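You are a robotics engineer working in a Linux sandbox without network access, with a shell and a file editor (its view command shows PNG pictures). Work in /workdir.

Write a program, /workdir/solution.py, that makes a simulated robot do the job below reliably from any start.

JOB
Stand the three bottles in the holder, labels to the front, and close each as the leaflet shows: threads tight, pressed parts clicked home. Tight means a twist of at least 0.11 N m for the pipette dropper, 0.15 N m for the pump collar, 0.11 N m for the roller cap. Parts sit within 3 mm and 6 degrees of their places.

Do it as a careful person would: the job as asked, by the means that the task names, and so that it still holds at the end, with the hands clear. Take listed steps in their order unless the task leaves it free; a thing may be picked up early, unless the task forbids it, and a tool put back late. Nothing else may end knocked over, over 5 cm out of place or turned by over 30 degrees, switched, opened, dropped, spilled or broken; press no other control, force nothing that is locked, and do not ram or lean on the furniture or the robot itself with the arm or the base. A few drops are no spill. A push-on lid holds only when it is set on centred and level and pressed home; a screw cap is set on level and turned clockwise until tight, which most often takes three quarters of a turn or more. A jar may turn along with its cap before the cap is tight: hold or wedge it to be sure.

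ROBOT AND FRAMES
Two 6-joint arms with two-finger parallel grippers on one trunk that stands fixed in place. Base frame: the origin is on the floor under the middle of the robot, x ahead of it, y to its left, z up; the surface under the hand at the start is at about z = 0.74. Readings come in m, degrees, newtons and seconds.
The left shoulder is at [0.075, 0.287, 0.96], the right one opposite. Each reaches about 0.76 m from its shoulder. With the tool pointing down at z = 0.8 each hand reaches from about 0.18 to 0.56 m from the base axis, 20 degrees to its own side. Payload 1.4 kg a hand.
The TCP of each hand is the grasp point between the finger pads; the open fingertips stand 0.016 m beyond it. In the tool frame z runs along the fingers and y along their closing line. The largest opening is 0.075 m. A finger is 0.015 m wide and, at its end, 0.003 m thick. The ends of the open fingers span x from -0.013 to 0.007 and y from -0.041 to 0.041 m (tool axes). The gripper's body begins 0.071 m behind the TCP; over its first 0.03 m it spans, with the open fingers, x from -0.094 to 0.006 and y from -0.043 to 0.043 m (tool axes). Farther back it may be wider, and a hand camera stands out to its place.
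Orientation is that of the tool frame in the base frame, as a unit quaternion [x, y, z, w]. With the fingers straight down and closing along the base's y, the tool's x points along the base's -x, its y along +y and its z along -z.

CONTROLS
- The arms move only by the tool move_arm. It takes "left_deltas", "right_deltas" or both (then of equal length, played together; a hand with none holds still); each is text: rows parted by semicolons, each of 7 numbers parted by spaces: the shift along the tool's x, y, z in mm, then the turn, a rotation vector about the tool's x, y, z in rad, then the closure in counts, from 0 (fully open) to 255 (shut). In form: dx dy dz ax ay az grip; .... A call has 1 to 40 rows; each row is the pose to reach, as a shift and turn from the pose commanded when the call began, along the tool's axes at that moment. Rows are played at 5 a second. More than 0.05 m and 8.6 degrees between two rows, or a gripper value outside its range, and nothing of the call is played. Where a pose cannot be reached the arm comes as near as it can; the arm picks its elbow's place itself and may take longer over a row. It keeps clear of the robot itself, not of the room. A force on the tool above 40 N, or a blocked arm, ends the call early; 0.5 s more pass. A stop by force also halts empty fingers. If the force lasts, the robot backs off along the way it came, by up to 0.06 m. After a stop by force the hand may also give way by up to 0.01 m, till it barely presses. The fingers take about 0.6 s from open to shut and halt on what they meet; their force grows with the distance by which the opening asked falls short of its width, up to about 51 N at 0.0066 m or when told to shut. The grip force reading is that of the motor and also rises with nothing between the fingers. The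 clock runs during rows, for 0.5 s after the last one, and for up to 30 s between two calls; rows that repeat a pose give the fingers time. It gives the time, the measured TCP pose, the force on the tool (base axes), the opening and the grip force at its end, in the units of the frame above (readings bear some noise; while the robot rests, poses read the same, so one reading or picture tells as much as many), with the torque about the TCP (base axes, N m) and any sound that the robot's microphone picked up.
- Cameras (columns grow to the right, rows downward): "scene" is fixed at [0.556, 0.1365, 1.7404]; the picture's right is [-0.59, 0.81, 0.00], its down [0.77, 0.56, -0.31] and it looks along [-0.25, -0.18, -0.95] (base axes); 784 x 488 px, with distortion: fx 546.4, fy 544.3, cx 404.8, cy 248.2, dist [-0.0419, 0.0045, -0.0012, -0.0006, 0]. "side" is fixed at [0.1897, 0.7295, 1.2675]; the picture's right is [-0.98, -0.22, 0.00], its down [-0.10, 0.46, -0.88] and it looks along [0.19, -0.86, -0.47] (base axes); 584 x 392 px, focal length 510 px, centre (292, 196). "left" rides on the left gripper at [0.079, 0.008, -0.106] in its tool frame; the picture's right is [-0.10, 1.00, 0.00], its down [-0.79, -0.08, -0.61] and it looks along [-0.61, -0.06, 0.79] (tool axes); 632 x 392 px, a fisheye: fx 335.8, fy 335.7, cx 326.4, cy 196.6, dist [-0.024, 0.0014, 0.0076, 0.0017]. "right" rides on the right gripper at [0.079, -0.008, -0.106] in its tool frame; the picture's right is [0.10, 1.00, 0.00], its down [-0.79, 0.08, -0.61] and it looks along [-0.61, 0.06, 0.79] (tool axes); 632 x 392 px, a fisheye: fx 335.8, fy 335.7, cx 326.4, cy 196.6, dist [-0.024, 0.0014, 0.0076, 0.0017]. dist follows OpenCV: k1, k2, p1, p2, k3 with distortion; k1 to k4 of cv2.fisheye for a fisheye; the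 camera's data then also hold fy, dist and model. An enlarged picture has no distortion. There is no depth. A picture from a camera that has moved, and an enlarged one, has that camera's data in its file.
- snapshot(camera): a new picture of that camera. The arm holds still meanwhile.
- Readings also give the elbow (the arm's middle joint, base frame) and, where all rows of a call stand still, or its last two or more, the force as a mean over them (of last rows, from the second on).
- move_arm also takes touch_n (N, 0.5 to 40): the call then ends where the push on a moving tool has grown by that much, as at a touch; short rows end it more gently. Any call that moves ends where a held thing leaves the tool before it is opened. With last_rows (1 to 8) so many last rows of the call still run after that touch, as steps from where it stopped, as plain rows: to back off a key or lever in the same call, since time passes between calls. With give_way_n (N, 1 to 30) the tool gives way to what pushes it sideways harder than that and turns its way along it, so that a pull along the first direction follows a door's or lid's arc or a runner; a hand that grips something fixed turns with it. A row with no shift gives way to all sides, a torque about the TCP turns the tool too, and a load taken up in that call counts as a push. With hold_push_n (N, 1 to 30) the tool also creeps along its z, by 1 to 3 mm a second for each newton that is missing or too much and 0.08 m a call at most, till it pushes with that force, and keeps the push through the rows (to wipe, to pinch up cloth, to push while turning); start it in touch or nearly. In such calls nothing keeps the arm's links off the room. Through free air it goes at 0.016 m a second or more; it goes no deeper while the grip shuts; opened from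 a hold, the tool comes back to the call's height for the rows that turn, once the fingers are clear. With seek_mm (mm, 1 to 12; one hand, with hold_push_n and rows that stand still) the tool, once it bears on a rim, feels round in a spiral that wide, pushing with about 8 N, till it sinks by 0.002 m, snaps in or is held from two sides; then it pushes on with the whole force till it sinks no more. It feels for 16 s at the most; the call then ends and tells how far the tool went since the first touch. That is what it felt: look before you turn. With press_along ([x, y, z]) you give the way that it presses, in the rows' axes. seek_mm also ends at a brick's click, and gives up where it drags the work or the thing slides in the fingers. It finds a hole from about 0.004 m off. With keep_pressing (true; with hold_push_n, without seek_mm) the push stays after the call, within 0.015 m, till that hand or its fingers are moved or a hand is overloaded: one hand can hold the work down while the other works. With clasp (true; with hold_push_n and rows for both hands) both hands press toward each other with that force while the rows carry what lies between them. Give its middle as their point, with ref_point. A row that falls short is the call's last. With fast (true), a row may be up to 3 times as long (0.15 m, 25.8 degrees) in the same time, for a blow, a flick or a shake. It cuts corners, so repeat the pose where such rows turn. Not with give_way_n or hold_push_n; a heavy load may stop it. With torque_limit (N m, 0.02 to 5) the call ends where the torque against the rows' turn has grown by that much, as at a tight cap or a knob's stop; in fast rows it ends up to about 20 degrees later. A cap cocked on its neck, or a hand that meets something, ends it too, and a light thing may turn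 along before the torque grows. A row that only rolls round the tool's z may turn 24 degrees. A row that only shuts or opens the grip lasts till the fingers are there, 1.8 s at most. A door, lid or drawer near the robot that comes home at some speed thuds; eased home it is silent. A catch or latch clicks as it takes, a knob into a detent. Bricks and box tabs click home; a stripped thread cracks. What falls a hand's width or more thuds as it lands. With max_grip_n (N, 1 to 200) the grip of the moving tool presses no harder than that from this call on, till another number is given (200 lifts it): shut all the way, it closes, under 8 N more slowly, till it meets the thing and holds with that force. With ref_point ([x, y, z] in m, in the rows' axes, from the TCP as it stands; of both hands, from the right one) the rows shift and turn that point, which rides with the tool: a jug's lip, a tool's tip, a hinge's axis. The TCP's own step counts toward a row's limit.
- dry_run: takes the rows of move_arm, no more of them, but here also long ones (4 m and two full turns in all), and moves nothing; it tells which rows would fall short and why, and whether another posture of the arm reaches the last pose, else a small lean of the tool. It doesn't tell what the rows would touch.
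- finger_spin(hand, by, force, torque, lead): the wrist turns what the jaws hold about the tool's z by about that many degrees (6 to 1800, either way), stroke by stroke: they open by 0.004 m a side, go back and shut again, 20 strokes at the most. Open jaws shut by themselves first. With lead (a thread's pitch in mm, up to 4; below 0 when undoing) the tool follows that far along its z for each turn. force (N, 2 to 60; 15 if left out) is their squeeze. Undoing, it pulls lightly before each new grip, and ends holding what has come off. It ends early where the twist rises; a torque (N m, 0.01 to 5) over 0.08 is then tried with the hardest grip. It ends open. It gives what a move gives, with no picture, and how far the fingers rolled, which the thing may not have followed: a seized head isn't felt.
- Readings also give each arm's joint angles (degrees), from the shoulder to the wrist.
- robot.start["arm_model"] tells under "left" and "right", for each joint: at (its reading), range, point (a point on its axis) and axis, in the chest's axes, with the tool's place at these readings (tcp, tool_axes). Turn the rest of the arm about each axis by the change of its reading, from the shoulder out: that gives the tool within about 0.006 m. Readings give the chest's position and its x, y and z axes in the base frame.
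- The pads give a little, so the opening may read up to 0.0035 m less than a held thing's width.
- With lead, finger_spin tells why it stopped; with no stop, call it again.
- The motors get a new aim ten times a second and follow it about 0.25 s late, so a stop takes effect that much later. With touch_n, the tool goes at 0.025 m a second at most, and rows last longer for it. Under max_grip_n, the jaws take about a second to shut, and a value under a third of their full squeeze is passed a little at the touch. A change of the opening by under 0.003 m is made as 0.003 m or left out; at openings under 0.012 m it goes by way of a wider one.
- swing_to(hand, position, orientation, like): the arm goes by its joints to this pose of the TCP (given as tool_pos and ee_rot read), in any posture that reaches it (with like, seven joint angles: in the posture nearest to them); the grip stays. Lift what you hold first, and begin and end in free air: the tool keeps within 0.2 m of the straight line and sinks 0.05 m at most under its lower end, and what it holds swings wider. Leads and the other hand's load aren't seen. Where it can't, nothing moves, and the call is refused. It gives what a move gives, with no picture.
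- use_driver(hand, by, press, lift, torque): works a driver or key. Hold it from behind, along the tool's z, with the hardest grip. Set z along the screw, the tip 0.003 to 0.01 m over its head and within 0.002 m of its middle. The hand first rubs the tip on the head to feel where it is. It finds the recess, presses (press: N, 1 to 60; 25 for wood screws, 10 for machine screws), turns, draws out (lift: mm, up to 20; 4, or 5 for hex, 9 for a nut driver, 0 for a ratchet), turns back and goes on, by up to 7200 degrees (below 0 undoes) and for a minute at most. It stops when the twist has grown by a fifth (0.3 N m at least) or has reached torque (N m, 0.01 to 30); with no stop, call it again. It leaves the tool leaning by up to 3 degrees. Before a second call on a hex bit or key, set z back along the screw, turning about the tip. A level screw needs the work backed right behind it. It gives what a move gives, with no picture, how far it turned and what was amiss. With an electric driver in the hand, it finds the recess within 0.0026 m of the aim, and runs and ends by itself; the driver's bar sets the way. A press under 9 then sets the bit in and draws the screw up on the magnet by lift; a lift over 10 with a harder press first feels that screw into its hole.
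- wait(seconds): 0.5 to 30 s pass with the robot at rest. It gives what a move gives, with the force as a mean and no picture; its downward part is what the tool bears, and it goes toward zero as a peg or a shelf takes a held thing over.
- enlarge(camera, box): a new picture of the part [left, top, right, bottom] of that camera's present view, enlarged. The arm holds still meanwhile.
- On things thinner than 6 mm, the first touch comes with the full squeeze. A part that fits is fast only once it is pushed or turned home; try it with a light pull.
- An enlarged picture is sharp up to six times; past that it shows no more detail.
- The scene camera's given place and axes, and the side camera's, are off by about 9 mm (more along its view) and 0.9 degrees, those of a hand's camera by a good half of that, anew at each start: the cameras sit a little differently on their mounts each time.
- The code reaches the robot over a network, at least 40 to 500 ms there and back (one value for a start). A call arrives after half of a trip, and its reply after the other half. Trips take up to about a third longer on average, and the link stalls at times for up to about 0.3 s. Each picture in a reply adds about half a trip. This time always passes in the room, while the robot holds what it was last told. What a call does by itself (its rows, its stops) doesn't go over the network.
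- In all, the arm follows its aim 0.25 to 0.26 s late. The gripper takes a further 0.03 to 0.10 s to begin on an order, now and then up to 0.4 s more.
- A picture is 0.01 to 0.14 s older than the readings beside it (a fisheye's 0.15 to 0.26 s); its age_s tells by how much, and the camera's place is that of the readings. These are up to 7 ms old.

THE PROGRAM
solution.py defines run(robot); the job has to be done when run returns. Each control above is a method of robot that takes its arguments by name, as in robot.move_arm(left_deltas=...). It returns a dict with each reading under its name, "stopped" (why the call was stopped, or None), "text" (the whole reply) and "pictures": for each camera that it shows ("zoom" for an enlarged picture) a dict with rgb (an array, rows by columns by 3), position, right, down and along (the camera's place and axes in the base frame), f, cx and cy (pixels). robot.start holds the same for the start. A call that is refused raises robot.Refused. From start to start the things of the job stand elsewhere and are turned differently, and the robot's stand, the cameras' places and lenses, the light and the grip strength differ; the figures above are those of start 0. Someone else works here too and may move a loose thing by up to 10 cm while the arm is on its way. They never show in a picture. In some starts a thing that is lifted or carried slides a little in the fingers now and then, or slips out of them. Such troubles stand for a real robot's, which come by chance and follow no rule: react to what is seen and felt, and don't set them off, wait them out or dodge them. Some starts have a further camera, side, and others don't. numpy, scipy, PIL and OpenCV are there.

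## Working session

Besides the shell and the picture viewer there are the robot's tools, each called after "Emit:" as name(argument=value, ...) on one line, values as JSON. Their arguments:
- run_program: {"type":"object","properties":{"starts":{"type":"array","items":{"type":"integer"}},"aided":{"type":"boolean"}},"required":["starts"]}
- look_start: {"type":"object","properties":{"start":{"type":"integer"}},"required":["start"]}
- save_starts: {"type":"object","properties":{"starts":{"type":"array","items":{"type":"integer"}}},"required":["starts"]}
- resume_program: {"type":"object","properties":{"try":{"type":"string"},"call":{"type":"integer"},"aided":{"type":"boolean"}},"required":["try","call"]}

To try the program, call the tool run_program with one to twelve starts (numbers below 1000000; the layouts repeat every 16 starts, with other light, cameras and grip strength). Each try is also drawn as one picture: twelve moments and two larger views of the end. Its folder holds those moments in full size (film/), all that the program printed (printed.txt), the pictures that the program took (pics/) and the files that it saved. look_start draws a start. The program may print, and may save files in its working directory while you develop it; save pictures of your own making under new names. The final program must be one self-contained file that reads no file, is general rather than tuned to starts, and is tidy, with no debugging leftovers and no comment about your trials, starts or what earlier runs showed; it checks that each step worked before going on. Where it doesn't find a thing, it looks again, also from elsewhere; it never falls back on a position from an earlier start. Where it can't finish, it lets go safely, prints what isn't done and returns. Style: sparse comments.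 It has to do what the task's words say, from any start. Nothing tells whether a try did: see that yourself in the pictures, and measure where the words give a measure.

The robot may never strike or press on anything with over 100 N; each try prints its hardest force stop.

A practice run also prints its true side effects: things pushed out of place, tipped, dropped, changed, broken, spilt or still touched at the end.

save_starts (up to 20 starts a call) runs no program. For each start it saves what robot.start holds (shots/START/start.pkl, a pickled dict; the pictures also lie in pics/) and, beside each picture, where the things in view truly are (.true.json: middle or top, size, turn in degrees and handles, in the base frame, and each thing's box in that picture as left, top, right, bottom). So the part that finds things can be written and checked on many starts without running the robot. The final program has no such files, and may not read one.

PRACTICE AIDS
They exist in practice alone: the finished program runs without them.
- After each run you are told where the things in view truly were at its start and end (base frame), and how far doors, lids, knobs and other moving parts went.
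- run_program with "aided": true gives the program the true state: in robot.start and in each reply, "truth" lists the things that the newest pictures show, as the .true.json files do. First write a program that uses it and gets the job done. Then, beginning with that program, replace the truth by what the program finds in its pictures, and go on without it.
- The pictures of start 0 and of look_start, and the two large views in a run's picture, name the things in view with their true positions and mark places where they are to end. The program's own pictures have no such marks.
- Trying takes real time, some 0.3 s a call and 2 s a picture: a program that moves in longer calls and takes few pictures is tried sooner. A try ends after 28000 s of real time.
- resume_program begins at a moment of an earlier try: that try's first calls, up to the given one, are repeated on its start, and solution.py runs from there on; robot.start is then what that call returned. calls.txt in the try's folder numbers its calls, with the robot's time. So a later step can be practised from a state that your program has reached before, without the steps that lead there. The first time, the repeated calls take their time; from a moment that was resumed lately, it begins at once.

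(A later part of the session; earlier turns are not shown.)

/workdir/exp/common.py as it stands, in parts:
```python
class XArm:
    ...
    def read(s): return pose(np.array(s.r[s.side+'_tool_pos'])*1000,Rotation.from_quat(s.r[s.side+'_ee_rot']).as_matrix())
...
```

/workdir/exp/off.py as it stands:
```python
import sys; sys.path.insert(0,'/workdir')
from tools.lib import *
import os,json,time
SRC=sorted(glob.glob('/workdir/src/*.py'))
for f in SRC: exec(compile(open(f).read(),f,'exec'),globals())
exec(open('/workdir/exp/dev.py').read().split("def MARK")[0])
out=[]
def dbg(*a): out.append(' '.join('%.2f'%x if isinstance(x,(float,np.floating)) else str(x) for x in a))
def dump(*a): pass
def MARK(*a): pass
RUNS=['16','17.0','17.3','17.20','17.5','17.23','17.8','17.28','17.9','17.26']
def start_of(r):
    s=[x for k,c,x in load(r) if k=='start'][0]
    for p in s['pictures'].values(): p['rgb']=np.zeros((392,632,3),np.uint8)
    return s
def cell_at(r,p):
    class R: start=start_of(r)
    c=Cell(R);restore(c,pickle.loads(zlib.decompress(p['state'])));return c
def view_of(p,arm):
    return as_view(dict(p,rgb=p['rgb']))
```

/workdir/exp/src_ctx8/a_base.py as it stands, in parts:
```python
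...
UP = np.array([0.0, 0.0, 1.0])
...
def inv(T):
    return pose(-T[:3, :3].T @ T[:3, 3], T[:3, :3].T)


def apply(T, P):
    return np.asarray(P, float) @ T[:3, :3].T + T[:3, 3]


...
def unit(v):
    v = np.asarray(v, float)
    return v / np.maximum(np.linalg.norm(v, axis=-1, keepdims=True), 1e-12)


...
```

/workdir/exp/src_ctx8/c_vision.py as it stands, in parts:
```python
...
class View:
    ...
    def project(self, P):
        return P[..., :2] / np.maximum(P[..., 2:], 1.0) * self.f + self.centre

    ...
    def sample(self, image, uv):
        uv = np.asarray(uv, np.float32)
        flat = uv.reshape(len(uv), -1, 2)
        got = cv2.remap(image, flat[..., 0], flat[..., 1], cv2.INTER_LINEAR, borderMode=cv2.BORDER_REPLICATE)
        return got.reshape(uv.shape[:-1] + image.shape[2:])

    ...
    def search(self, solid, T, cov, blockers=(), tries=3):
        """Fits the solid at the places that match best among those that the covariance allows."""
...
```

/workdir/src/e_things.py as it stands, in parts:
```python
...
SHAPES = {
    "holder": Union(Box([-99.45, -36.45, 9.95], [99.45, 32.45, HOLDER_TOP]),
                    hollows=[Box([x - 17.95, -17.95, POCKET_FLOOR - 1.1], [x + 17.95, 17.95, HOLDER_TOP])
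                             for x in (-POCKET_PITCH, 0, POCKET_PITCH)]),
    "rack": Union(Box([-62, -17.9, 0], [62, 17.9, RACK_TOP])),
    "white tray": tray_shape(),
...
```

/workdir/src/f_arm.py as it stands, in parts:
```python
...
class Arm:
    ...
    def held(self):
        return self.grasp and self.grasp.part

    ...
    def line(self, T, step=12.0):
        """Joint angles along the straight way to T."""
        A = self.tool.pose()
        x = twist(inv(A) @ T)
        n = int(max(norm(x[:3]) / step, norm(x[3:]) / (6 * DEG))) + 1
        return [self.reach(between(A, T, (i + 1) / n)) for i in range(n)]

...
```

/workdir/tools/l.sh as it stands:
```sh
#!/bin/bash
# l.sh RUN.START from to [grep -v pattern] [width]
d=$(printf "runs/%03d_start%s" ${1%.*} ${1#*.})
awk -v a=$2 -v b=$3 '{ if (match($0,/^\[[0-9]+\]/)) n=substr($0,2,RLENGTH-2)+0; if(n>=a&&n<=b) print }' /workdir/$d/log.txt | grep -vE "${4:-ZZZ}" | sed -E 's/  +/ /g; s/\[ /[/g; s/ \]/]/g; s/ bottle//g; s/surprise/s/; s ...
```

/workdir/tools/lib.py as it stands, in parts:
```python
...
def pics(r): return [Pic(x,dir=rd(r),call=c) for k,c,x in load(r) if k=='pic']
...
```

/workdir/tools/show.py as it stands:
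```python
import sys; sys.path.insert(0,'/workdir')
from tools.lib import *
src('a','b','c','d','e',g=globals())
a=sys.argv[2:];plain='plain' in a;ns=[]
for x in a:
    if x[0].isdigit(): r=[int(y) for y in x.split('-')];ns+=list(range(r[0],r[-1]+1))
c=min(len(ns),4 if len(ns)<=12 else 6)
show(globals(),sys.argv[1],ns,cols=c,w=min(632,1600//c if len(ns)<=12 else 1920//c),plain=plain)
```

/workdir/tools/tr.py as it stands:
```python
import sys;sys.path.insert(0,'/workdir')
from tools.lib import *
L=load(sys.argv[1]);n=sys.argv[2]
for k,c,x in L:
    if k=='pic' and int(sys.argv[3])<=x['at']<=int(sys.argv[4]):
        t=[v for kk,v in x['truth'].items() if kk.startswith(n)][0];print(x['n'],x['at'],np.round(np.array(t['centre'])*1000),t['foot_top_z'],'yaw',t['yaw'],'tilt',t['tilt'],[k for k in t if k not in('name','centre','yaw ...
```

```bash
cd /workdir && cat > tools/sup.py <<'E'
import sys,re,glob,collections,numpy as np
S=collections.defaultdict(list)
for d in sum([sorted(glob.glob('/workdir/runs/%03d_*'%int(a))) for a in sys.argv[1:]],[]):
    cur=''
    for l in open(d+'/log.txt'):
        m=re.search(r'===== (.*?) t=',l)
        if m: cur=m[1].replace(' bottle','')
        m=re.search(r'(fit|NOT SEEN) (\w+).*sup (\S+)',l)
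        if m and m[2] not in('rack','white','grey'): S[cur,m[2]].append((float(m[3]),d[-11:]+l.split()[0]))
for k,v in sorted(S.items()):
    a=np.array([x[0] for x in v])
    if (a<0.52).sum()>0: print('%-24s n%3d  <.45:%d <.52:%d med %.2f'%('/'.join(k),len(a),(a<.45).sum(),(a<.52).sum(),np.median(a)),min(v))
E
python3 tools/sup.py 30 31
```

```text
brown/brown              n 91  <.45:1 <.52:1 med 0.76 (0.38, '030_start44[55]')
button/button            n 39  <.45:1 <.52:1 med 0.80 (0.2, '031_start43[446]')
collar/collar            n155  <.45:1 <.52:1 med 0.81 (0.12, '030_start50[253]')
cover/cover              n 49  <.45:1 <.52:3 med 0.72 (0.13, '031_start44[377]')
dropper/dropper          n142  <.45:0 <.52:2 med 0.78 (0.48, '030_start56[163]')
green/green              n 63  <.45:0 <.52:2 med 0.78 (0.45, '030_start44[109]')
held dropper/holder      n  9  <.45:1 <.52:1 med 0.71 (0.0, '031_start44[191]')
inspect/brown            n 11  <.45:1 <.52:1 med 0.79 (0.0, '031_start41[476]')
inspect/cover            n 10  <.45:0 <.52:1 med 0.72 (0.48, '031_start41[477]')
over ball/blue           n 60  <.45:1 <.52:1 med 0.67 (0.11, '031_start53[411]')
over button/green        n 62  <.45:1 <.52:1 med 0.90 (0.0, '031_start44[355]')
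over cap/ball            n 33  <.45:10 <.52:10 med 0.73 (0.05, '031_start46[492]')
over collar/pump         n 45  <.45:0 <.52:1 med 0.75 (0.5, '031_start43[358]')
over cover/button        n 42  <.45:11 <.52:11 med 0.67 (0.09, '030_start56[356]')
over cover/collar        n 42  <.45:2 <.52:2 med 0.80 (0.09, '031_start41[369]')
over cover/cover         n 51  <.45:0 <.52:1 med 0.73 (0.49, '030_start50[377]')
over cover/pump          n 42  <.45:14 <.52:19 med 0.54 (0.08, '031_start41[369]')
over dropper/brown       n 63  <.45:0 <.52:1 med 0.76 (0.51, '030_start53[392]')
over dropper/dropper     n 64  <.45:0 <.52:1 med 0.73 (0.51, '031_start44[198]')
over pump/green          n 47  <.45:0 <.52:2 med 0.67 (0.5, '031_start41[241]')
over pump/pump           n 47  <.45:1 <.52:14 med 0.58 (0.41, '031_start44[266]')
survey/holder            n 61  <.45:0 <.52:1 med 0.78 (0.51, '031_start44[14]')
survey/wiper             n 22  <.45:0 <.52:1 med 0.77 (0.51, '030_start50[21]')
wiper/wiper              n 47  <.45:1 <.52:1 med 0.73 (0.25, '030_start63[173]')
```

```bash
cd /workdir && python3 tools/tr.py 31.44 pump 255 275 | cut -c1-12 | tr '\n' ';'; tools/l.sh 31.44 255 272 "pic|settle|holder|close" 110 | head -24; python3 tools/show.py 31.44 $(python3 tools/tr.py 31.44 pump 258 272 | cut -d' ' -f1 | head -8 | tr '\n' ' ')
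```

```text
96 257 [498.;97 260 [498.;98 262 [500.;99 264 [501.;100 266 [498;101 273 [499;102 275 [499;[255] STILL MOVING [1.53 1.92 1.18]
[257] fit green sup 0.64 weak 0.44 n 221 s 2.2 [0.16 -0.01 -0.3 0.09 -0.42 -0.18]
[257] ===== over pump t=523 real 590
[257] turn 120.000 cost 1.319 rise 0.000
[260] fit green sup 0.64 weak 0.47 n 242 s 1.3 [2.53 -0.79 -0.08 -0.07 -0.39 -0.18]
[260] fit pump sup 0.46 weak 0.27 n 325 s 0.4 [0.04 -0.04 -0.03 0.06 -0.01 -0.]
[260] line up [-3.39 1.58] aim [0. 0.] gap 11.427 tilt [-0.78 -0.26 0.41] <pump [498 67 837 917] y-71 t2> <gre
[262] fit green sup 0.65 weak 0.46 n 236 s 0.4 [0.21 0.42 0.07 0.06 -0.07 -0.02]
[262] NOT SEEN pump sup 0.45 weak 0.28 n 324 s 0.3 [0.02 -0.01 -0.01 0.04 -0.01 -0.]
[262] line up [-1.01 0.48] aim [0. 0.] gap 12.126 tilt [-1.16 0.12 0.08] <pump [500 66 838 918] y-71 t2> <gree
[264] fit green sup 0.65 weak 0.46 n 237 s 0.9 [-0.33 0.71 0.08 0.05 -0.06 0.07]
[264] fit pump sup 0.47 weak 0.26 n 325 s 0.4 [0.03 -0.02 -0.01 0.04 -0.01 -0.]
[264] line up [-0.18 -0.34] aim [0. 0.] gap 12.389 tilt [-1.24 0.38 -0.08] <pump [501 65 838 918] y-71 t2> <gr
[265] swung in [-1.2 -1.63 50.59] entry 58 [-1.5 -1. 2.1] lag [0.03 1.57 -0.31 0.11 -0.11 0.05]
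[266] fit green sup 0.66 weak 0.42 n 239 s 0.9 [-0.03 -0.13 -0.49 -0.04 -0.02 -0.02]
[266] NOT SEEN pump sup 0.41 weak 0.28 n 311 s 0.2 [0.02 -0.01 0. 0.01 0. 0.]
[266] seen [-1.16 -1.54 51.08] <pump [498 64 819 899] y-71 t1> <green [499 64 754 828] y-12 t0>
[267] sink [0.8 1.58 35.03] [3.8 4.4 2.]
[268] sink [-0.17 1.5 17.21] [0.6 0.6 2.8]
[269] sink [0.94 0.89 5.22] [0.7 2. 3.2]
[270] down [-0.24 -0.34 1.19] [-2.9 -1.6 3.6] <pump [498 65 770 849] y-71 t1> <green [499 65 754 828] y-11 t1>
```

View /workdir/v/a.jpg

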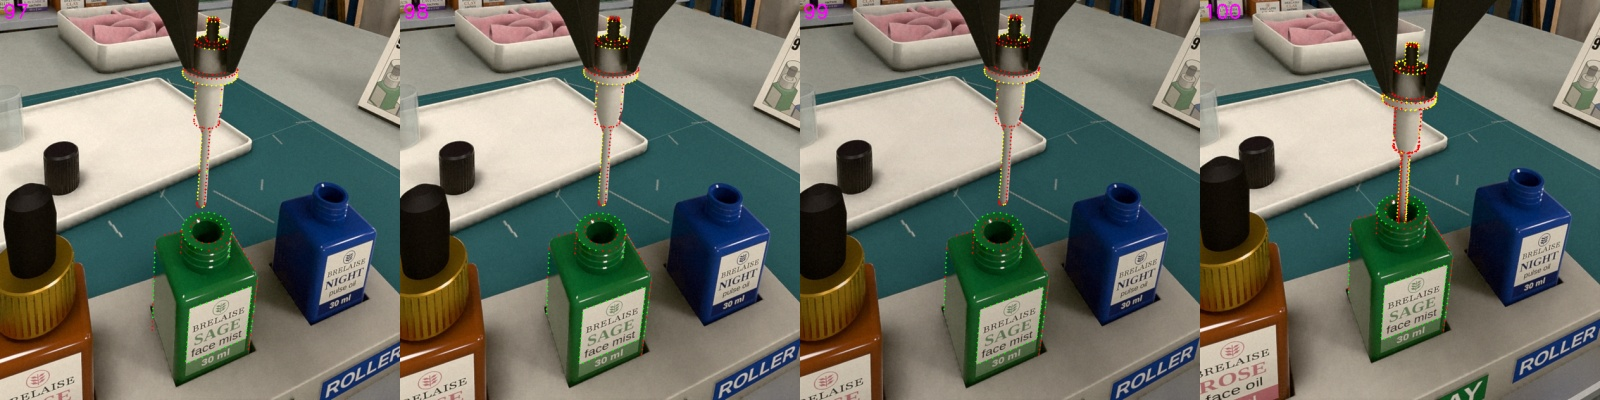

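```bash
cd /workdir && cat > /tmp/p.py <<'E'
exec(open('/workdir/exp/off.py').read())
ims=[]
for r in('31.44','31.42','31.43','31.53'):
    for p in pics(r):
        if not p.get('state'): continue
        f=[x for x in p['fits'] if x[0]=='pump' and x[2]]
        c=None
        if f and any(x[0]=='green bottle' for x in p['fits']):
            c=cell_at(r,p);a=[x for x in c.arms if x.held and x.held.name=='pump']
            if a: break
    v=view_of(p,a[0]);T=f[-1][1]
    eye=inv(T)[:3,3];side=unit(np.cross(UP,eye))
    zs=np.arange(24,-64,-0.125);rs=np.arange(-14,14,0.125)
    P=rs[None,:,None]*side+zs[:,None,None]*UP
    im=v.sample(v.rgb,v.project(apply(T,P))).clip(0,255);im=(255*(im/255)**0.7).astype(np.uint8)
    for z in range(-60,21,10): cv2.line(im,(0,int((24-z)*8)),(20,int((24-z)*8)),(255,0,0),1)
    for r_,z in SHAPES['pump'].outline if hasattr(SHAPES['pump'],'outline') and False else [(0,-58),(1.5,-58),(1.5,-20),(4.8,-20),(4.8,0),(10,0),(10,2.6),(6.63,2.6),(6.63,12.05),(2.25,13.05),(2.25,20.6)]:
        for s in(-1,1): cv2.circle(im,(int((14+s*r_)*8),int((24-z)*8)),2,(255,0,255),-1)
    ims.append(im);print(np.degrees(np.arcsin(unit(eye)[2])))
cv2.imwrite('v/a.jpg',np.hstack(ims)[:,:,::-1])
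E
python3 /tmp/p.py
```

```text
23.76163494606728
36.541244240384614
22.934525103756403
49.03528159243771
```

View /workdir/v/a.jpg

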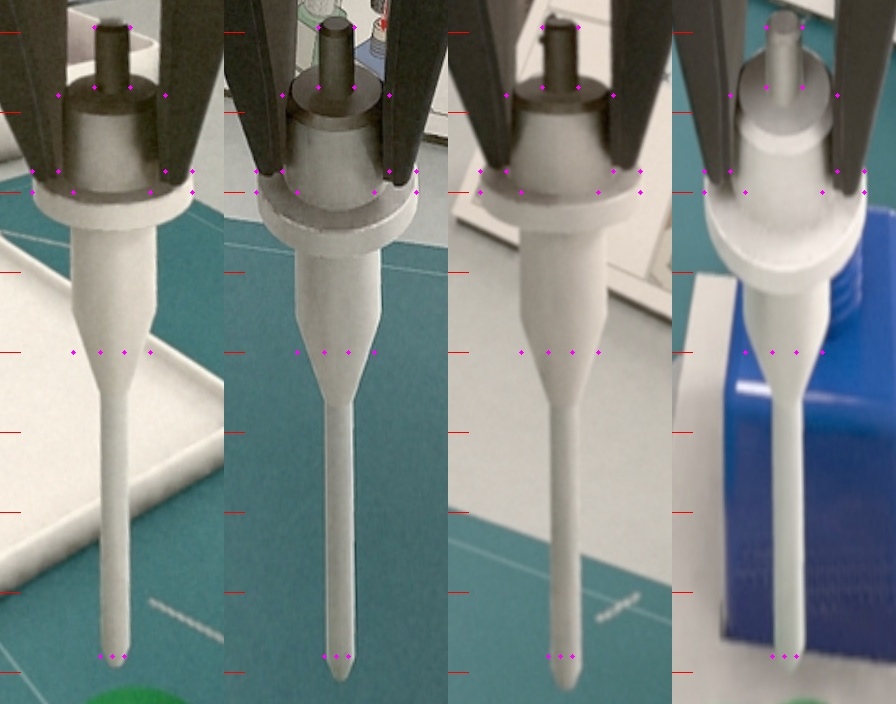

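```bash
cd /workdir && wc -l src/*.py && cat src/e_things.py
```

```text
   180 src/a_base.py
   183 src/b_shapes.py
   192 src/c_vision.py
   178 src/d_belief.py
   180 src/e_things.py
   174 src/f_arm.py
   197 src/g_plan.py
   143 src/h_cell.py
   325 src/i_find.py
   342 src/j_hands.py
   154 src/k_job.py
  2248 total
# ---------------------------------------------------------------- the things

TRAY_FLOOR, TRAY_HALF = TABLE + 4, np.array([85.7, 111.0])
POCKET_FLOOR, HOLDER_TOP, POCKET_PITCH = 14.0, 36.0, 65.0
RACK_TOP = 64.0
FIXTURES = {"holder": TABLE, "rack": TRAY_FLOOR, "white tray": TRAY_FLOOR, "grey tray": TRAY_FLOOR}
SHOULDER, NECK_TOP = 62.93, 74.83
THREAD = 3.1 / (2 * np.pi)
TIP = 15.8


def bottle_shape(neck, bore):
    return Union(Box([-17.14, -17.14, 0], [17.14, 17.14, SHOULDER], 3.23),
                 Lathe((bore, SHOULDER - 1), (neck, SHOULDER - 1), (neck, NECK_TOP), (bore, NECK_TOP)),
                 Box([-13.33, -17.3, 30.66], [13.33, -17.3, 58.7]))


def tray_shape():
    x, y = TRAY_HALF
    return Union(*[Box([6 - x, s * y, 6], [x - 6, s * y, 6]) for s in (-1, 1)],
                 *[Box([s * x, 6 - y, 6], [s * x, y - 6, 6]) for s in (-1, 1)])


def dome(r, z):
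    return [(r * np.cos(a), z + r * np.sin(a), SMOOTH) for a in (0.4, 0.62, 0.85, 1.1, 1.35)] + [(0, z + r)]


SMOOTH = "smooth"
SHAPES = {
    "holder": Union(Box([-99.45, -36.45, 9.95], [99.45, 32.45, HOLDER_TOP]),
                    hollows=[Box([x - 17.95, -17.95, POCKET_FLOOR - 1.1], [x + 17.95, 17.95, HOLDER_TOP])
                             for x in (-POCKET_PITCH, 0, POCKET_PITCH)]),
    "rack": Union(Box([-62, -17.9, 0], [62, 17.9, RACK_TOP])),
    "white tray": tray_shape(),
    "grey tray": tray_shape(),
    "brown bottle": bottle_shape(9.08, 6.05),
    "green bottle": bottle_shape(10.08, 6.86),
    "blue bottle": bottle_shape(8.07, 6.05),
    "wiper": Lathe((3.75, 0), (5.07, 0), (5.8, 1.02), (5.8, 8.5), (8.7, 8.5), (8.7, 13.57), (5.81, 13.57), (3.75, 11.52)),
    "dropper": Lathe((0, 0), (1.18, 0), (3.07, 10.26, SMOOTH), (3.07, 68.51), (10.81, 68.51), (10.81, 53.76), (12.93, 53.76),
                     (12.93, 71.19, SMOOTH), (12.13, 72), (7.07, 72), (7.88, 89.23, SMOOTH), (6.65, 97.31, SMOOTH),
                     (3.03, 100.34, SMOOTH), (0, 100.65)),
    "pump": Lathe((0, -58), (1.5, -58), (1.5, -20), (4.8, -20), (4.8, 0), (10, 0), (10, 2.6), (6.63, 2.6), (6.63, 12.05),
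                  (5.62, 13.05), (2.25, 13.05), (2.25, 20.6), (1.75, 21.1), (0, 21.1)),
    "collar": Lathe((11.23, 0), (13.37, 0), (13.37, 14.59), (7.32, 14.59), (7.32, 12.25), (11.23, 12.25)),
    "button": Lathe((0, 0), (7.25, 0), (7.25, 13.27), (6.24, 14.3), (0, 14.3)),
    "cover": Lathe((0, 0), (16.66, 0), (16.66, 46.96), (0, 46.96)),
    "ball": Lathe((0, 0), (5.11, 0), (5.84, 1.02), (5.84, 8.46), (7.66, 8.46), (7.66, 16.93), (6.13, 18.46), (4.72, 18.46),
                  *dome(4.82, 17.77)),
    "cap": Lathe((0, 0), (12.15, 0), (12.15, 29.92), (10.63, 31.44), (0, 31.44)),
}


def stands(T):
    return T[2, 2] > 0.7


class Hold:
    """Where on its axis a part is held, from above or from the side; its width there, the squeeze, the play in the
    fingers' height, how much worse it is than the best hold, and in how many ways round it can be taken."""

    def __init__(self, height, width, squeeze, play=1.5, side=False, cost=0.0, ways=36):
        self.height, self.width, self.squeeze, self.play = height, width, squeeze, play
        self.side, self.cost = side, cost
        self.spins = slice(0, None, 18 if side else 36 // ways)
        self.opening = width + 13

    def pad(self, T):
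        return apply(T, [0, 0, self.height])

    def tool(self, T, spin, lean):
        heading = bearing(T[:3, 2 if self.side else 0]) + spin
        tips = self.pad(T) - self.side * min(4, 0.2 * self.width) * UP
        return tool_pose(tips, heading, lean) @ pose([-np.clip(8 * lean, -3, 3), 0, -TIP])


HOLDS = {
    **{name: [Hold(48, 34, 35, 3.5, ways=4), Hold(68, neck, 35, 1.6, cost=6.0), Hold(52, 34, 35, 2.5, True)]
       for name, neck in (("brown bottle", 18), ("green bottle", 20), ("blue bottle", 16))},
    "wiper": [Hold(9.4, 17, 35, 0.8), Hold(12, 17, 30, 1.2, True)],
    "dropper": [Hold(58, 25.4, 24, 2.0), Hold(62, 25.4, 30, 2.0, True), Hold(84, 15, 25, 1.5, True, 5.0)],
    "pump": [Hold(6.5, 13, 25), Hold(9, 13, 25, 1.2, True)],
    "collar": [Hold(4.5, 26, 26, 1.8), Hold(8, 26, 26, 2.0, True)],
    "button": [Hold(4, 14, 35), Hold(9, 14, 30, 1.2, True)],
    "cover": [Hold(26, 33, 30, 3.0), Hold(35, 33, 25, 2.5, True)],
    "ball": [Hold(10, 15, 35, 1.0), Hold(14, 15, 30, 1.2, True)],
    "cap": [Hold(14, 24, 24, 3.5), Hold(21, 24, 26, 2.0, True)],
}


class Thing(Frame):
    def __init__(self, belief, name):
        super().__init__(belief, belief.room, np.eye(4), np.zeros((6, 6)))
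        self.name, self.solid = name, SHAPES[name]
        self.skin, self.hull = self.solid.skin(), self.solid.hull()
        self.size = Size(belief, {"holder": 0.002, "rack": 0.01}.get(name, 0.02 if "tray" in name else 0.005))
        self.middle, self.radius = bounds(self.solid)
        self.span = 2.1 * self.radius + 28
        self.known = self.fastened = self.home = False
        self.last_seen = None
        self.faces, self.setbacks = {0}, []

    def centre(self):
        return apply(self.pose(), self.middle)

    def top(self):
        return apply(self.pose(), self.hull)[:, 2].max()

    def bottom(self):
        return apply(self.pose(), self.hull)[:, 2].min()

    def points(self):
        return apply(self.pose(), self.skin)

    def holds(self):
        return [hold for hold in HOLDS[self.name] if hold.side != stands(self.pose())]

    def loose(self):
        return self.known and self.parent is self.belief.room and self.name not in FIXTURES

    def lose(self):
        self.known = self.fastened = self.home = False
        self.last_seen = np.r_[self.centre()[:2], TABLE]
        self.put(self.belief.room, self.pose(), np.zeros((6, 6)))


class Seat:
    """Where a part goes on its base. The heights count from the seated part: at which it rests unfastened, first
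    meets the base, is surely caught by it and is clear of it. Lip is the height on the part of the edge that
    meets, and play is how far off it may come down."""

    def __init__(self, base, place, rest, entry, caught, clear, lip, play, keyed=False):
        self.base, self.local, self.keyed = base, pose(place), keyed
        self.rest, self.entry, self.caught, self.clear, self.lip, self.play = rest, entry, caught, clear, lip, play

    def pose(self, rise=0.0, turn=0.0):
        return self.base.pose() @ self.local @ pose([0, 0, rise], rot_z(turn))

    def mouth(self):
        return apply(self.pose(self.entry), [0, 0, self.lip])

    def offset(self, part):
        """Where the part's lip is, seen from where it is to be."""
        return apply(inv(self.pose()) @ part.pose(), [0, 0, self.lip]) - [0, 0, self.lip]

    def has(self, part):
        turn, off = rotvec(inv(self.pose()) @ part.pose()), self.offset(part)
        upright = self.pose()[:3, 2] @ part.pose()[:3, 2] > np.cos(15 * DEG)
        return (part.parent is self.base and upright and norm(off[:2]) < 6 and off[2] < self.caught
                and not (self.keyed and abs(turn[2]) > 20 * DEG))

    def assume_height(self, part, height, sigma):
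        T, H, _ = part.belief.relative(self.base, part)
        H = T[2:3, :3] @ adjoint(pose([0, 0, -self.lip]))[:3] @ H
        part.belief.assume(H, [height - self.offset(part)[2]], [sigma])


BOTTLES = {"brown bottle": -POCKET_PITCH, "green bottle": 0.0, "blue bottle": POCKET_PITCH}
# The closures in the leaflet's order: the bottle, the seated part's height on it, then the seat's other measures.
CLOSURES = {
    "wiper": ("brown bottle", 66.0, 1.0, 8.2, 4.5, 8.2, 0, 0.55),
    "dropper": ("brown bottle", 11.4, 5.5, 68, 64, 68, 0, 1.0),
    "pump": ("green bottle", 74.0, 0.0, 58, 54, 58, -58, 1.2),
    "collar": ("green bottle", 65.5, 5.5, 11, 15, 30, 6, 0.55),
    "button": ("green bottle", 89.0, 1.0, 6.2, 2.9, 6.2, 0, 0.55),
    "cover": ("green bottle", 62.3, 1.0, 17.5, 14.7, 41, 0, 0.6),
    "ball": ("blue bottle", 66.0, 1.0, 8.2, 4.5, 8.2, 0, 0.55),
    "cap": ("blue bottle", 62.7, 5.9, 20, 15, 25.5, 0, 0.6),
}
PRESSED = ("wiper", "button", "cover", "ball")
# The twist that the wrist has to read, in N m: what the job asks, and a margin for the joint's friction.
SCREWED = {"dropper": 0.11 + 0.07, "collar": 0.15 + 0.07, "cap": 0.11 + 0.07}


def seat_of(things, name):
    if name in BOTTLES:
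        depth = HOLDER_TOP - POCKET_FLOOR
        return Seat(things["holder"], [BOTTLES[name], 0, POCKET_FLOOR], 0, depth, depth - 4, depth, 0, 0.6, keyed=True)
    bottle, height, *measures = CLOSURES[name]
    return Seat(things[bottle], [0, 0, height], *measures)
```

```bash
cd /workdir && cat src/j_hands.py
```

```text
# ---------------------------------------------------------------- handling

def check(cell, arm, part, span=1.0, *others):
    """Looks at a part that has to be there."""
    if not cell.look(arm, part.centre(), span * part.span, *others, part)[-1]:
        if part is not arm.held:
            part.lose()
        raise Failed("the %s isn't where it should be" % part.name)


def close_in(cell, grasp, slack=2.3):
    """Brings the open fingers round the part."""
    arm, part, hold = grasp.arm, grasp.part, grasp.hold
    seen = True
    for attempt in range(14):
        pad, leeway = apply(inv(grasp.tool()), grasp.pad()), 1 + 0.07 * attempt
        miss = apply(inv(arm.tool.pose()), grasp.pad()) - pad
        level = abs((apply(arm.tool.pose(), pad) - grasp.pad())[2]) < hold.play * leeway
        dbg(' close in', miss, (apply(arm.tool.pose(), pad) - grasp.pad())[2], 'seen' * bool(seen))  #D
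        there = level and np.abs(miss[:2]).max() < slack * leeway
        if there and seen:
            return
        if not there:
            if norm(miss) > 8:
                arm.follow(arm.line(grasp.tool(), 10))
                if (arm.tool.place() - grasp.tool()[:3, 3])[2] > 9 + 3 * (attempt == 0):
                    raise Failed("the fingers come down on something beside the %s" % part.name)
            arm.settle(arm.nudged(pad, grasp.pad(), WRIST_AND_SHOULDER), WRIST if level else WRIST_AND_SHOULDER)
        seen = there or norm(miss) > 8
        if seen:
            check(cell, arm, part)
    raise Failed("the fingers don't get round the %s" % grasp.part.name)


def grip(grasp):
    arm, hold = grasp.arm, grasp.hold
    aim = arm.aim_for(arm.q)
    for _ in range(3):
        before, rows = arm.width, 2 + max(1, int((arm.width - hold.width) / 5))
        arm.play([aim] * rows, [0] * rows, max_grip_n=hold.squeeze)
        dbg(' gripped', arm.width, 'from', before, 'rows', rows, 'force', arm.squeeze)  #D
        if arm.width < hold.width + 0.5 or arm.width > before - 1:
            break
    if abs(arm.width + 1 - hold.width) > 3.5:
        raise Failed("the fingers missed the %s" % grasp.part.name)


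def let_go(arm, opening):
    arm.play([arm.aim_for(arm.q)] * 3, [arm.opening, opening, opening])


def roomy(room, T, opening):
    """The tool's pose, shifted level by as little as gives the hand some room."""
    poses = [shifted(T, [x, y, 0]) for x in range(-12, 13, 6) for y in range(-12, 13, 6)]
    return max(poses, key=lambda P: min(9, room.clearance(P, opening)[0]) - 0.1 * norm(P - T))


def reach_for(cell, grasp):
    """Takes the hand over the part, as wide open as there is room for, and goes down once it is in line."""
    arm, part, room = grasp.arm, grasp.part, cell.room(grasp.part)
    play, opening = max((min(room.clearance(grasp.tool(), grasp.hold.width + extra)[0] + 2, extra / 2),
                         grasp.hold.width + extra) for extra in (9, 13, 19, 25))

    def hover():
        return cell.lifted(arm, arm.reach(grasp.tool()), part.top() + 14)

    cell.make_way(arm)
    cell.travel(arm, arm.reach(roomy(room, arm.tool_at(hover()), opening)), opening)
    for attempt in range(5):
        check(cell, arm, part, 1.5)
        goal = arm.tool_at(hover())[:3, 3]
        miss = norm((arm.tool.place() - goal)[:2])
        dbg(' hover', arm.tool.place() - goal, 'opening', opening, 'play', play)  #D
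        if miss < max(1.5, play - 3) + attempt / 2:
            break
        if miss > 4:
            arm.follow(arm.steps(arm.q, hover(), 8))
        if play < 8 or miss <= 4:
            arm.settle(arm.nudged(np.zeros(3), goal, WRIST_AND_SHOULDER), WRIST)
    close_in(cell, grasp)


def take_hold(cell, grasp):
    arm, part, height = grasp.arm, grasp.part, grasp.hold.height + 3 * (not grasp.hold.side)
    part.setbacks.append(grasp)
    reach_for(cell, grasp)
    grip(grasp)
    part.setbacks.pop()
    part.attach(arm.tool)
    arm.grasp = grasp
    part.loosen(about(np.eye(4), [0, 0, height], doubt(1.0, 0.5, 2 + 1.5 * grasp.hold.side, 2)))
    _, H, _ = cell.belief.relative(arm.tool, part)
    across = (part.local[:3, :3] @ adjoint(pose([0, 0, -height]))[:3] @ H)[1:2]
    cell.belief.assume(across, -apply(part.local, [0, 0, height])[1:2], [0.3])


def pick(cell, grasp):
    arm, part, lift = grasp.arm, grasp.part, lift_for(grasp.part)
    take_hold(cell, grasp)
    arm.follow(arm.line(raised(arm.tool.pose(), lift), 10))
    check(cell, arm, part)


def carry_to(cell, arm, T):
    """Takes the held part to a pose and tells whether it is seen there; it may slide on the way."""
    part = arm.held
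    cell.travel(arm, arm.reach(T @ inv(part.local)))
    part.loosen(cell.slip(arm, part) / 60)
    return cell.look(arm, part.centre(), part.span, part)[0]


def landing(arm, seat):
    """Where the held part would meet its base if only the shoulder moved, seen from the mouth."""
    lip = apply(arm.held.local, [0, 0, seat.lip])
    way = apply(arm.tool_at(arm.nudged(lip, seat.mouth(), [1])) - arm.tool_at(arm.q), lip)
    return apply(arm.tool.pose(), lip) + way - seat.mouth()


def line_up(cell, arm, seat, turn, aim):
    """Holds the part over its seat so that the shoulder alone can swing it in, to a point beside the mouth's middle."""
    part, joints = arm.held, ALL_BUT_ENDS if arm.grasp.hold.side else WRIST
    gap = max(14, seat.clear - seat.entry + 8)
    per_mm = SHOULDER_ONLY / norm((part.place() - arm.chain.base)[:2])
    blind, square = 0, False
    for attempt in range(6):
        if not square:
            arm.follow(arm.line(arm.tool_at(arm.reach(seat.pose(seat.entry, turn) @ inv(part.local)) - gap * per_mm), 8))
        lacking = seat.entry + gap - seat.offset(part)[2]
        if lacking > 7 and joints == WRIST:
            arm.follow(arm.steps(arm.q, arm.q - (lacking + 3) * per_mm, 5))
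        q = arm.nudged(apply(part.local, [0, 0, seat.lip]), seat.mouth() + aim, sorted({1, *joints}))
        arm.settle(q - gap * per_mm, joints)
        blind = 0 if look_at_mouth(cell, arm, seat) else blind + 1
        dbg(' line up', landing(arm, seat)[:2], 'aim', aim[:2], 'gap', seat.offset(part)[2] - seat.entry, 'tilt', rotvec(inv(seat.pose(0, turn)) @ part.pose()) / DEG, TRUTH(part.name), TRUTH(seat.base.name))  #D
        if blind > 1 or (attempt and seat.offset(part)[2] < seat.entry - 2):
            raise Failed("the %s can't be lined up over its seat" % part.name)
        askew, leeway = rotvec(inv(seat.pose(0, turn)) @ part.pose()), 1 + 0.35 * attempt
        square = norm(askew[:2]) < 4.5 * DEG * leeway and abs(askew[2]) * seat.keyed < 1.4 * DEG * leeway
        if square and not blind and norm(landing(arm, seat) - aim) < seat.play * leeway:
            break


def look_at_mouth(cell, arm, seat):
    part = arm.held
    below = [seat.base] + [thing for thing in cell.known() if thing.parent is seat.base and seat.base is not cell.holder]
    *bases, seen = cell.look(arm, (seat.mouth() + part.centre()) / 2, 1.3 * part.span, *below, part)
    return seen and any(bases)


def swing_in(arm, seat, depth):
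    """Lowers the part by the shoulder while friction holds the other joints."""
    held = arm.aim_for(arm.q)
    lip = apply(arm.held.local, [0, 0, seat.lip])
    fall = arm.nudged(lip, seat.mouth() - depth * UP, [1])[1] - arm.q[1]
    ramp = np.linspace(LEAD[1], LEAD[1] + 0.2 * DEG + fall, 4 + int(abs(fall) / (0.8 * DEG)))
    arm.play([held + SHOULDER_ONLY * x for x in (*ramp, ramp[-1])])
    dbg(' swung in', seat.offset(arm.held), 'entry', seat.entry, arm.force, 'lag', (arm.aim - arm.q) / DEG)  #D


def rub(arm):
    """Rocks the wrist all ways while the part bears lightly on a bevel, so that it slides off it into the mouth."""
    middle = arm.aim_for(arm.q, 2) + SHOULDER_ONLY * LEAD[1]
    sizes = [3.0, 4.0, *np.linspace(4.5, 2, 9), 0, 0]
    arm.play([middle + size * FRICTION * [0, 0, 0, np.cos(2.6 * i), np.sin(2.6 * i), 0] for i, size in enumerate(sizes)],
             fast=True)
    arm.joints.forget(1.0, np.array([0, 1, 1, 0, 0, 1]))


def likeliest_mouth(misses):
    """Where the mouth is, from where it is seen, given the places at which the part came down on the rim."""
    grid = np.array([[x, y, 0] for x in np.linspace(-3, 3, 31) for y in np.linspace(-3, 3, 31)])
    chance = np.exp(-0.5 * (grid ** 2).sum(1) / 0.9 ** 2)
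    for miss in misses:
        chance *= 1 - 0.85 * np.exp(-0.5 * ((grid - miss)[:, :2] ** 2).sum(1) / 0.7 ** 2)
    return grid[chance.argmax()]


def choose_turn(cell, arm, seat, last=None):
    """The best turn of the held part about its axis at the seat, and the height at which it is let go."""
    turns = seat_turns(seat, arm.grasp.hold)
    costs, rises = seating_costs(arm, cell.room(arm.held), seat, arm.grasp.hold, arm.held.local, turns)
    if last:
        costs += 2 * np.abs(wrap(turns - last[0]))
    dbg(' turn', turns[costs.argmin()] / DEG, 'cost', costs.min(), 'rise', rises[costs.argmin()])  #D
    if not (last or np.isfinite(costs.min())):
        raise Failed("the %s can't go to its seat the way it is held" % arm.held.name)
    return (turns[costs.argmin()], rises[costs.argmin()]) if np.isfinite(costs.min()) else last


def set_in(cell, arm, seat):
    """Gets the held part into its seat. Where it lands on the rim, that tells how far off it is."""
    part, way = arm.held, choose_turn(cell, arm, seat)
    if not carry_to(cell, arm, seat.pose(seat.clear + 22, way[0])):
        raise Failed("the %s isn't seen in the fingers" % part.name)
    if not cell.look(arm, seat.mouth(), 170, cell.holder, *[seat.base] * (seat.base is not cell.holder))[-1]:
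        raise Failed("the %s isn't where it was" % seat.base.name)
    MARK('over ' + part.name)  #D
    cell.clicked, misses, swerve = False, [], np.zeros(3)
    for _ in range(8):
        turn, rise = way = choose_turn(cell, arm, seat, way)
        line_up(cell, arm, seat, turn, likeliest_mouth(misses) - swerve)
        expected = landing(arm, seat)
        swing_in(arm, seat, min(max(7, seat.entry - seat.caught + 4), seat.entry - rise + 1))
        if seat.offset(part)[2] > seat.caught - 1 and not cell.clicked:
            rub(arm)
            dbg(' rubbed', seat.offset(part))  #D
        look_at_mouth(cell, arm, seat)
        dbg(' seen', seat.offset(part), TRUTH(part.name), TRUTH(seat.base.name))  #D
        if cell.clicked or (seat.offset(part)[2] < seat.caught and norm(seat.offset(part)[:2]) < 7):
            return sink(arm, seat, turn, max(rise, seat.rest))
        if seat.offset(part)[2] > seat.caught:
            seat.assume_height(part, seat.entry - 0.3, 0.6)
        landed = seat.pose()[:3, :3] @ (seat.offset(part) * [1, 1, 0])
        swerve += 0.5 * bool(misses) * (np.clip(landed - expected, -2, 2) - swerve)
        misses.append(landed)
        dbg(' resting', landed[:2], 'expected', expected[:2], 'size %.2f%%' % (100 * part.size.share))  #D
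    raise Failed("the %s doesn't go in" % part.name)


def sink(arm, seat, turn, rise):
    """Lowers the part along the seat's axis, a stretch at a time, until it is near a height."""
    part = arm.held
    while seat.offset(part)[2] > rise + 12:
        before = seat.offset(part)[2]
        arm.follow(arm.line(seat.pose(max(rise + 3, before - 20), turn) @ inv(part.local), 5))
        if seat.offset(part)[2] > before - 5:
            rub(arm)
        dbg(' sink', seat.offset(part), arm.force)  #D
        if seat.offset(part)[2] > before - 3:
            raise Failed("the %s sticks on its way in" % part.name)
    bear_down(arm, seat.offset(part)[2] - rise, 3.5 * (rise <= seat.rest), 2)
    if rise <= seat.rest and seat.offset(part)[2] > rise + 2.5:
        rub(arm)
    dbg(' down', seat.offset(part), arm.force, TRUTH(part.name), TRUTH(seat.base.name))  #D


def bear_down(arm, way, force, rows):
    """Goes straight down by some way and then pushes."""
    path = arm.line(raised(arm.tool.pose(), -max(way, 0.1)), 5)
    goal = path[-1]
    aims = arm.led(path) if way > 4 or not force else []
    arm.play(aims + [arm.aim_for(goal, force)] * rows)
    return goal


def press(cell, arm, seat):
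    """Gives the held part short pushes, each firmer than the last, until there is a click."""
    goal = bear_down(arm, seat.offset(arm.held)[2], 8, 2)
    with suppress(Failed):
        for force in (18, 25, 31, 37, 42, 47, 51):
            if cell.clicked:
                break
            arm.play([arm.aim_for(goal, f) for f in (14, force, force, 12, 6)], fast=True)
            dbg(' press', force, arm.force, arm.tool.place() - arm.tool_at(goal)[:3, 3], cell.clicked)  #D
        arm.play([arm.aim_for(goal)] * 2)
    arm.held.fastened = cell.clicked
    if seat.offset(arm.held)[2] > seat.entry:
        raise Failed("the %s came out again" % arm.held.name)


def release(cell, arm, parent):
    grasp, part = arm.grasp, arm.held
    part.attach(parent)
    arm.grasp = None
    let_go(arm, grasp.hold.opening)
    return part


def withdraw(cell, arm, part):
    arm.follow(arm.steps(arm.q, cell.lifted(arm, arm.q, part.top() + 10), 10))
    if in_sight(arm, part):
        check(cell, arm, part, 1.3, *[part.parent] * isinstance(part.parent, Thing))
    dbg(' left', part.name, part.local[:3, 3], rotvec(part.local) / DEG, TRUTH(part.name))  #D


def in_sight(arm, part):
    x, y, z = apply(inv(arm.camera.pose()), part.centre())
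    return abs(y) < 0.62 * z and abs(x) < 1.2 * z


def leave_in(cell, arm, seat):
    side = arm.grasp.hold.side
    part = release(cell, arm, seat.base)
    if side:
        part.put(seat.base, seat.local @ pose([0, 0, seat.rest], rot_z(bearing(part.local[:3, 0]))), doubt(0.7, 2.5, 1.5, 2))
    part.loosen(doubt(0.5, 1.0, 1.0, 1.0))
    withdraw(cell, arm, part)


def put_down(cell, arm, T):
    """Puts the held part down at a pose on a tray or the table."""
    part = arm.held
    carry_to(cell, arm, raised(T, 25))
    T = raised(T, (TRAY_FLOOR if cell.in_tray(T[:3, 3]) else TABLE) - apply(T, part.hull)[:, 2].min())
    arm.follow(arm.line(raised(T, 6) @ inv(part.local), 8))
    bear_down(arm, part.place()[2] - T[2, 3] + 1, 3, 3)
    release(cell, arm, cell.belief.room)
    part.loosen(cell.slip(arm, part) / 4)
    withdraw(cell, arm, part)


def turn_by(arm, part, angle):
    """Turns the gripped closure clockwise along its thread with a light push, and reads the twist that this takes."""
    start, axis = arm.tool.pose(), part.place()
    angles = np.linspace(0, angle, int(abs(angle) / (13 * DEG)) + 2)[1:]
    path = [arm.reach(raised(turned(start, -a * UP, axis), -a * THREAD)) for a in angles]
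    aims = arm.led(path, 3)
    arm.play(aims + aims[-1:], fast=True)
    dbg('  turn %.0f' % (rotvec(arm.tool.pose() @ inv(start))[2] / DEG), 'dz %.1f' % (arm.tool.place()[2] - start[2, 3]), arm.force, arm.torque, arm.width, TRUTH(part.name))  #D
    return arm.torque[2]


def screw(cell, part, seat):
    """Screws a closure down stroke by stroke. The grip is so light that it slips before the thread can strip."""
    grasp, sweep = plan_strokes(cell, part, np.pi)
    arm, tight = grasp.arm, SCREWED[part.name]
    reach_for(cell, grasp)
    free, bias = np.inf, np.zeros(6)
    for _ in range(int(7 * np.pi / sweep)):
        grip(grasp)
        pieces = 1 if seat.offset(part)[2] > 1.3 + sweep * THREAD else int(sweep / (55 * DEG)) + 1
        for piece in range(pieces):
            torque = turn_by(arm, part, sweep / pieces)
            free, done = min(free, torque), sweep * (piece + 1) / pieces
            if torque - free > 0.09:
                break
        for _ in range(5):
            if 0.09 < torque - free < tight:
                torque = turn_by(arm, part, 4 * DEG)
        let_go(arm, grasp.hold.opening)
        part.local = raised(part.local, -min(done * THREAD, max(0, seat.offset(part)[2])))
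        part.loosen(doubt(0.3, 0.7, 0.7, 0))
        if torque - free >= tight:
            part.fastened = True
            break
        path = [arm.reach(grasp.tool(-a)) for a in np.linspace(done, 0, int(done / (20 * DEG)) + 2)[1:]]
        arm.play([aim + bias for aim in arm.led(path + path[-1:] * 2)], fast=True)
        bias -= 0.7 * (arm.q - path[-1])
        check(cell, arm, part, 1.3, part.parent)
        dbg(' height', seat.offset(part), TRUTH(part.name))  #D
        close_in(cell, grasp, 4.0)
    withdraw(cell, arm, part)
```

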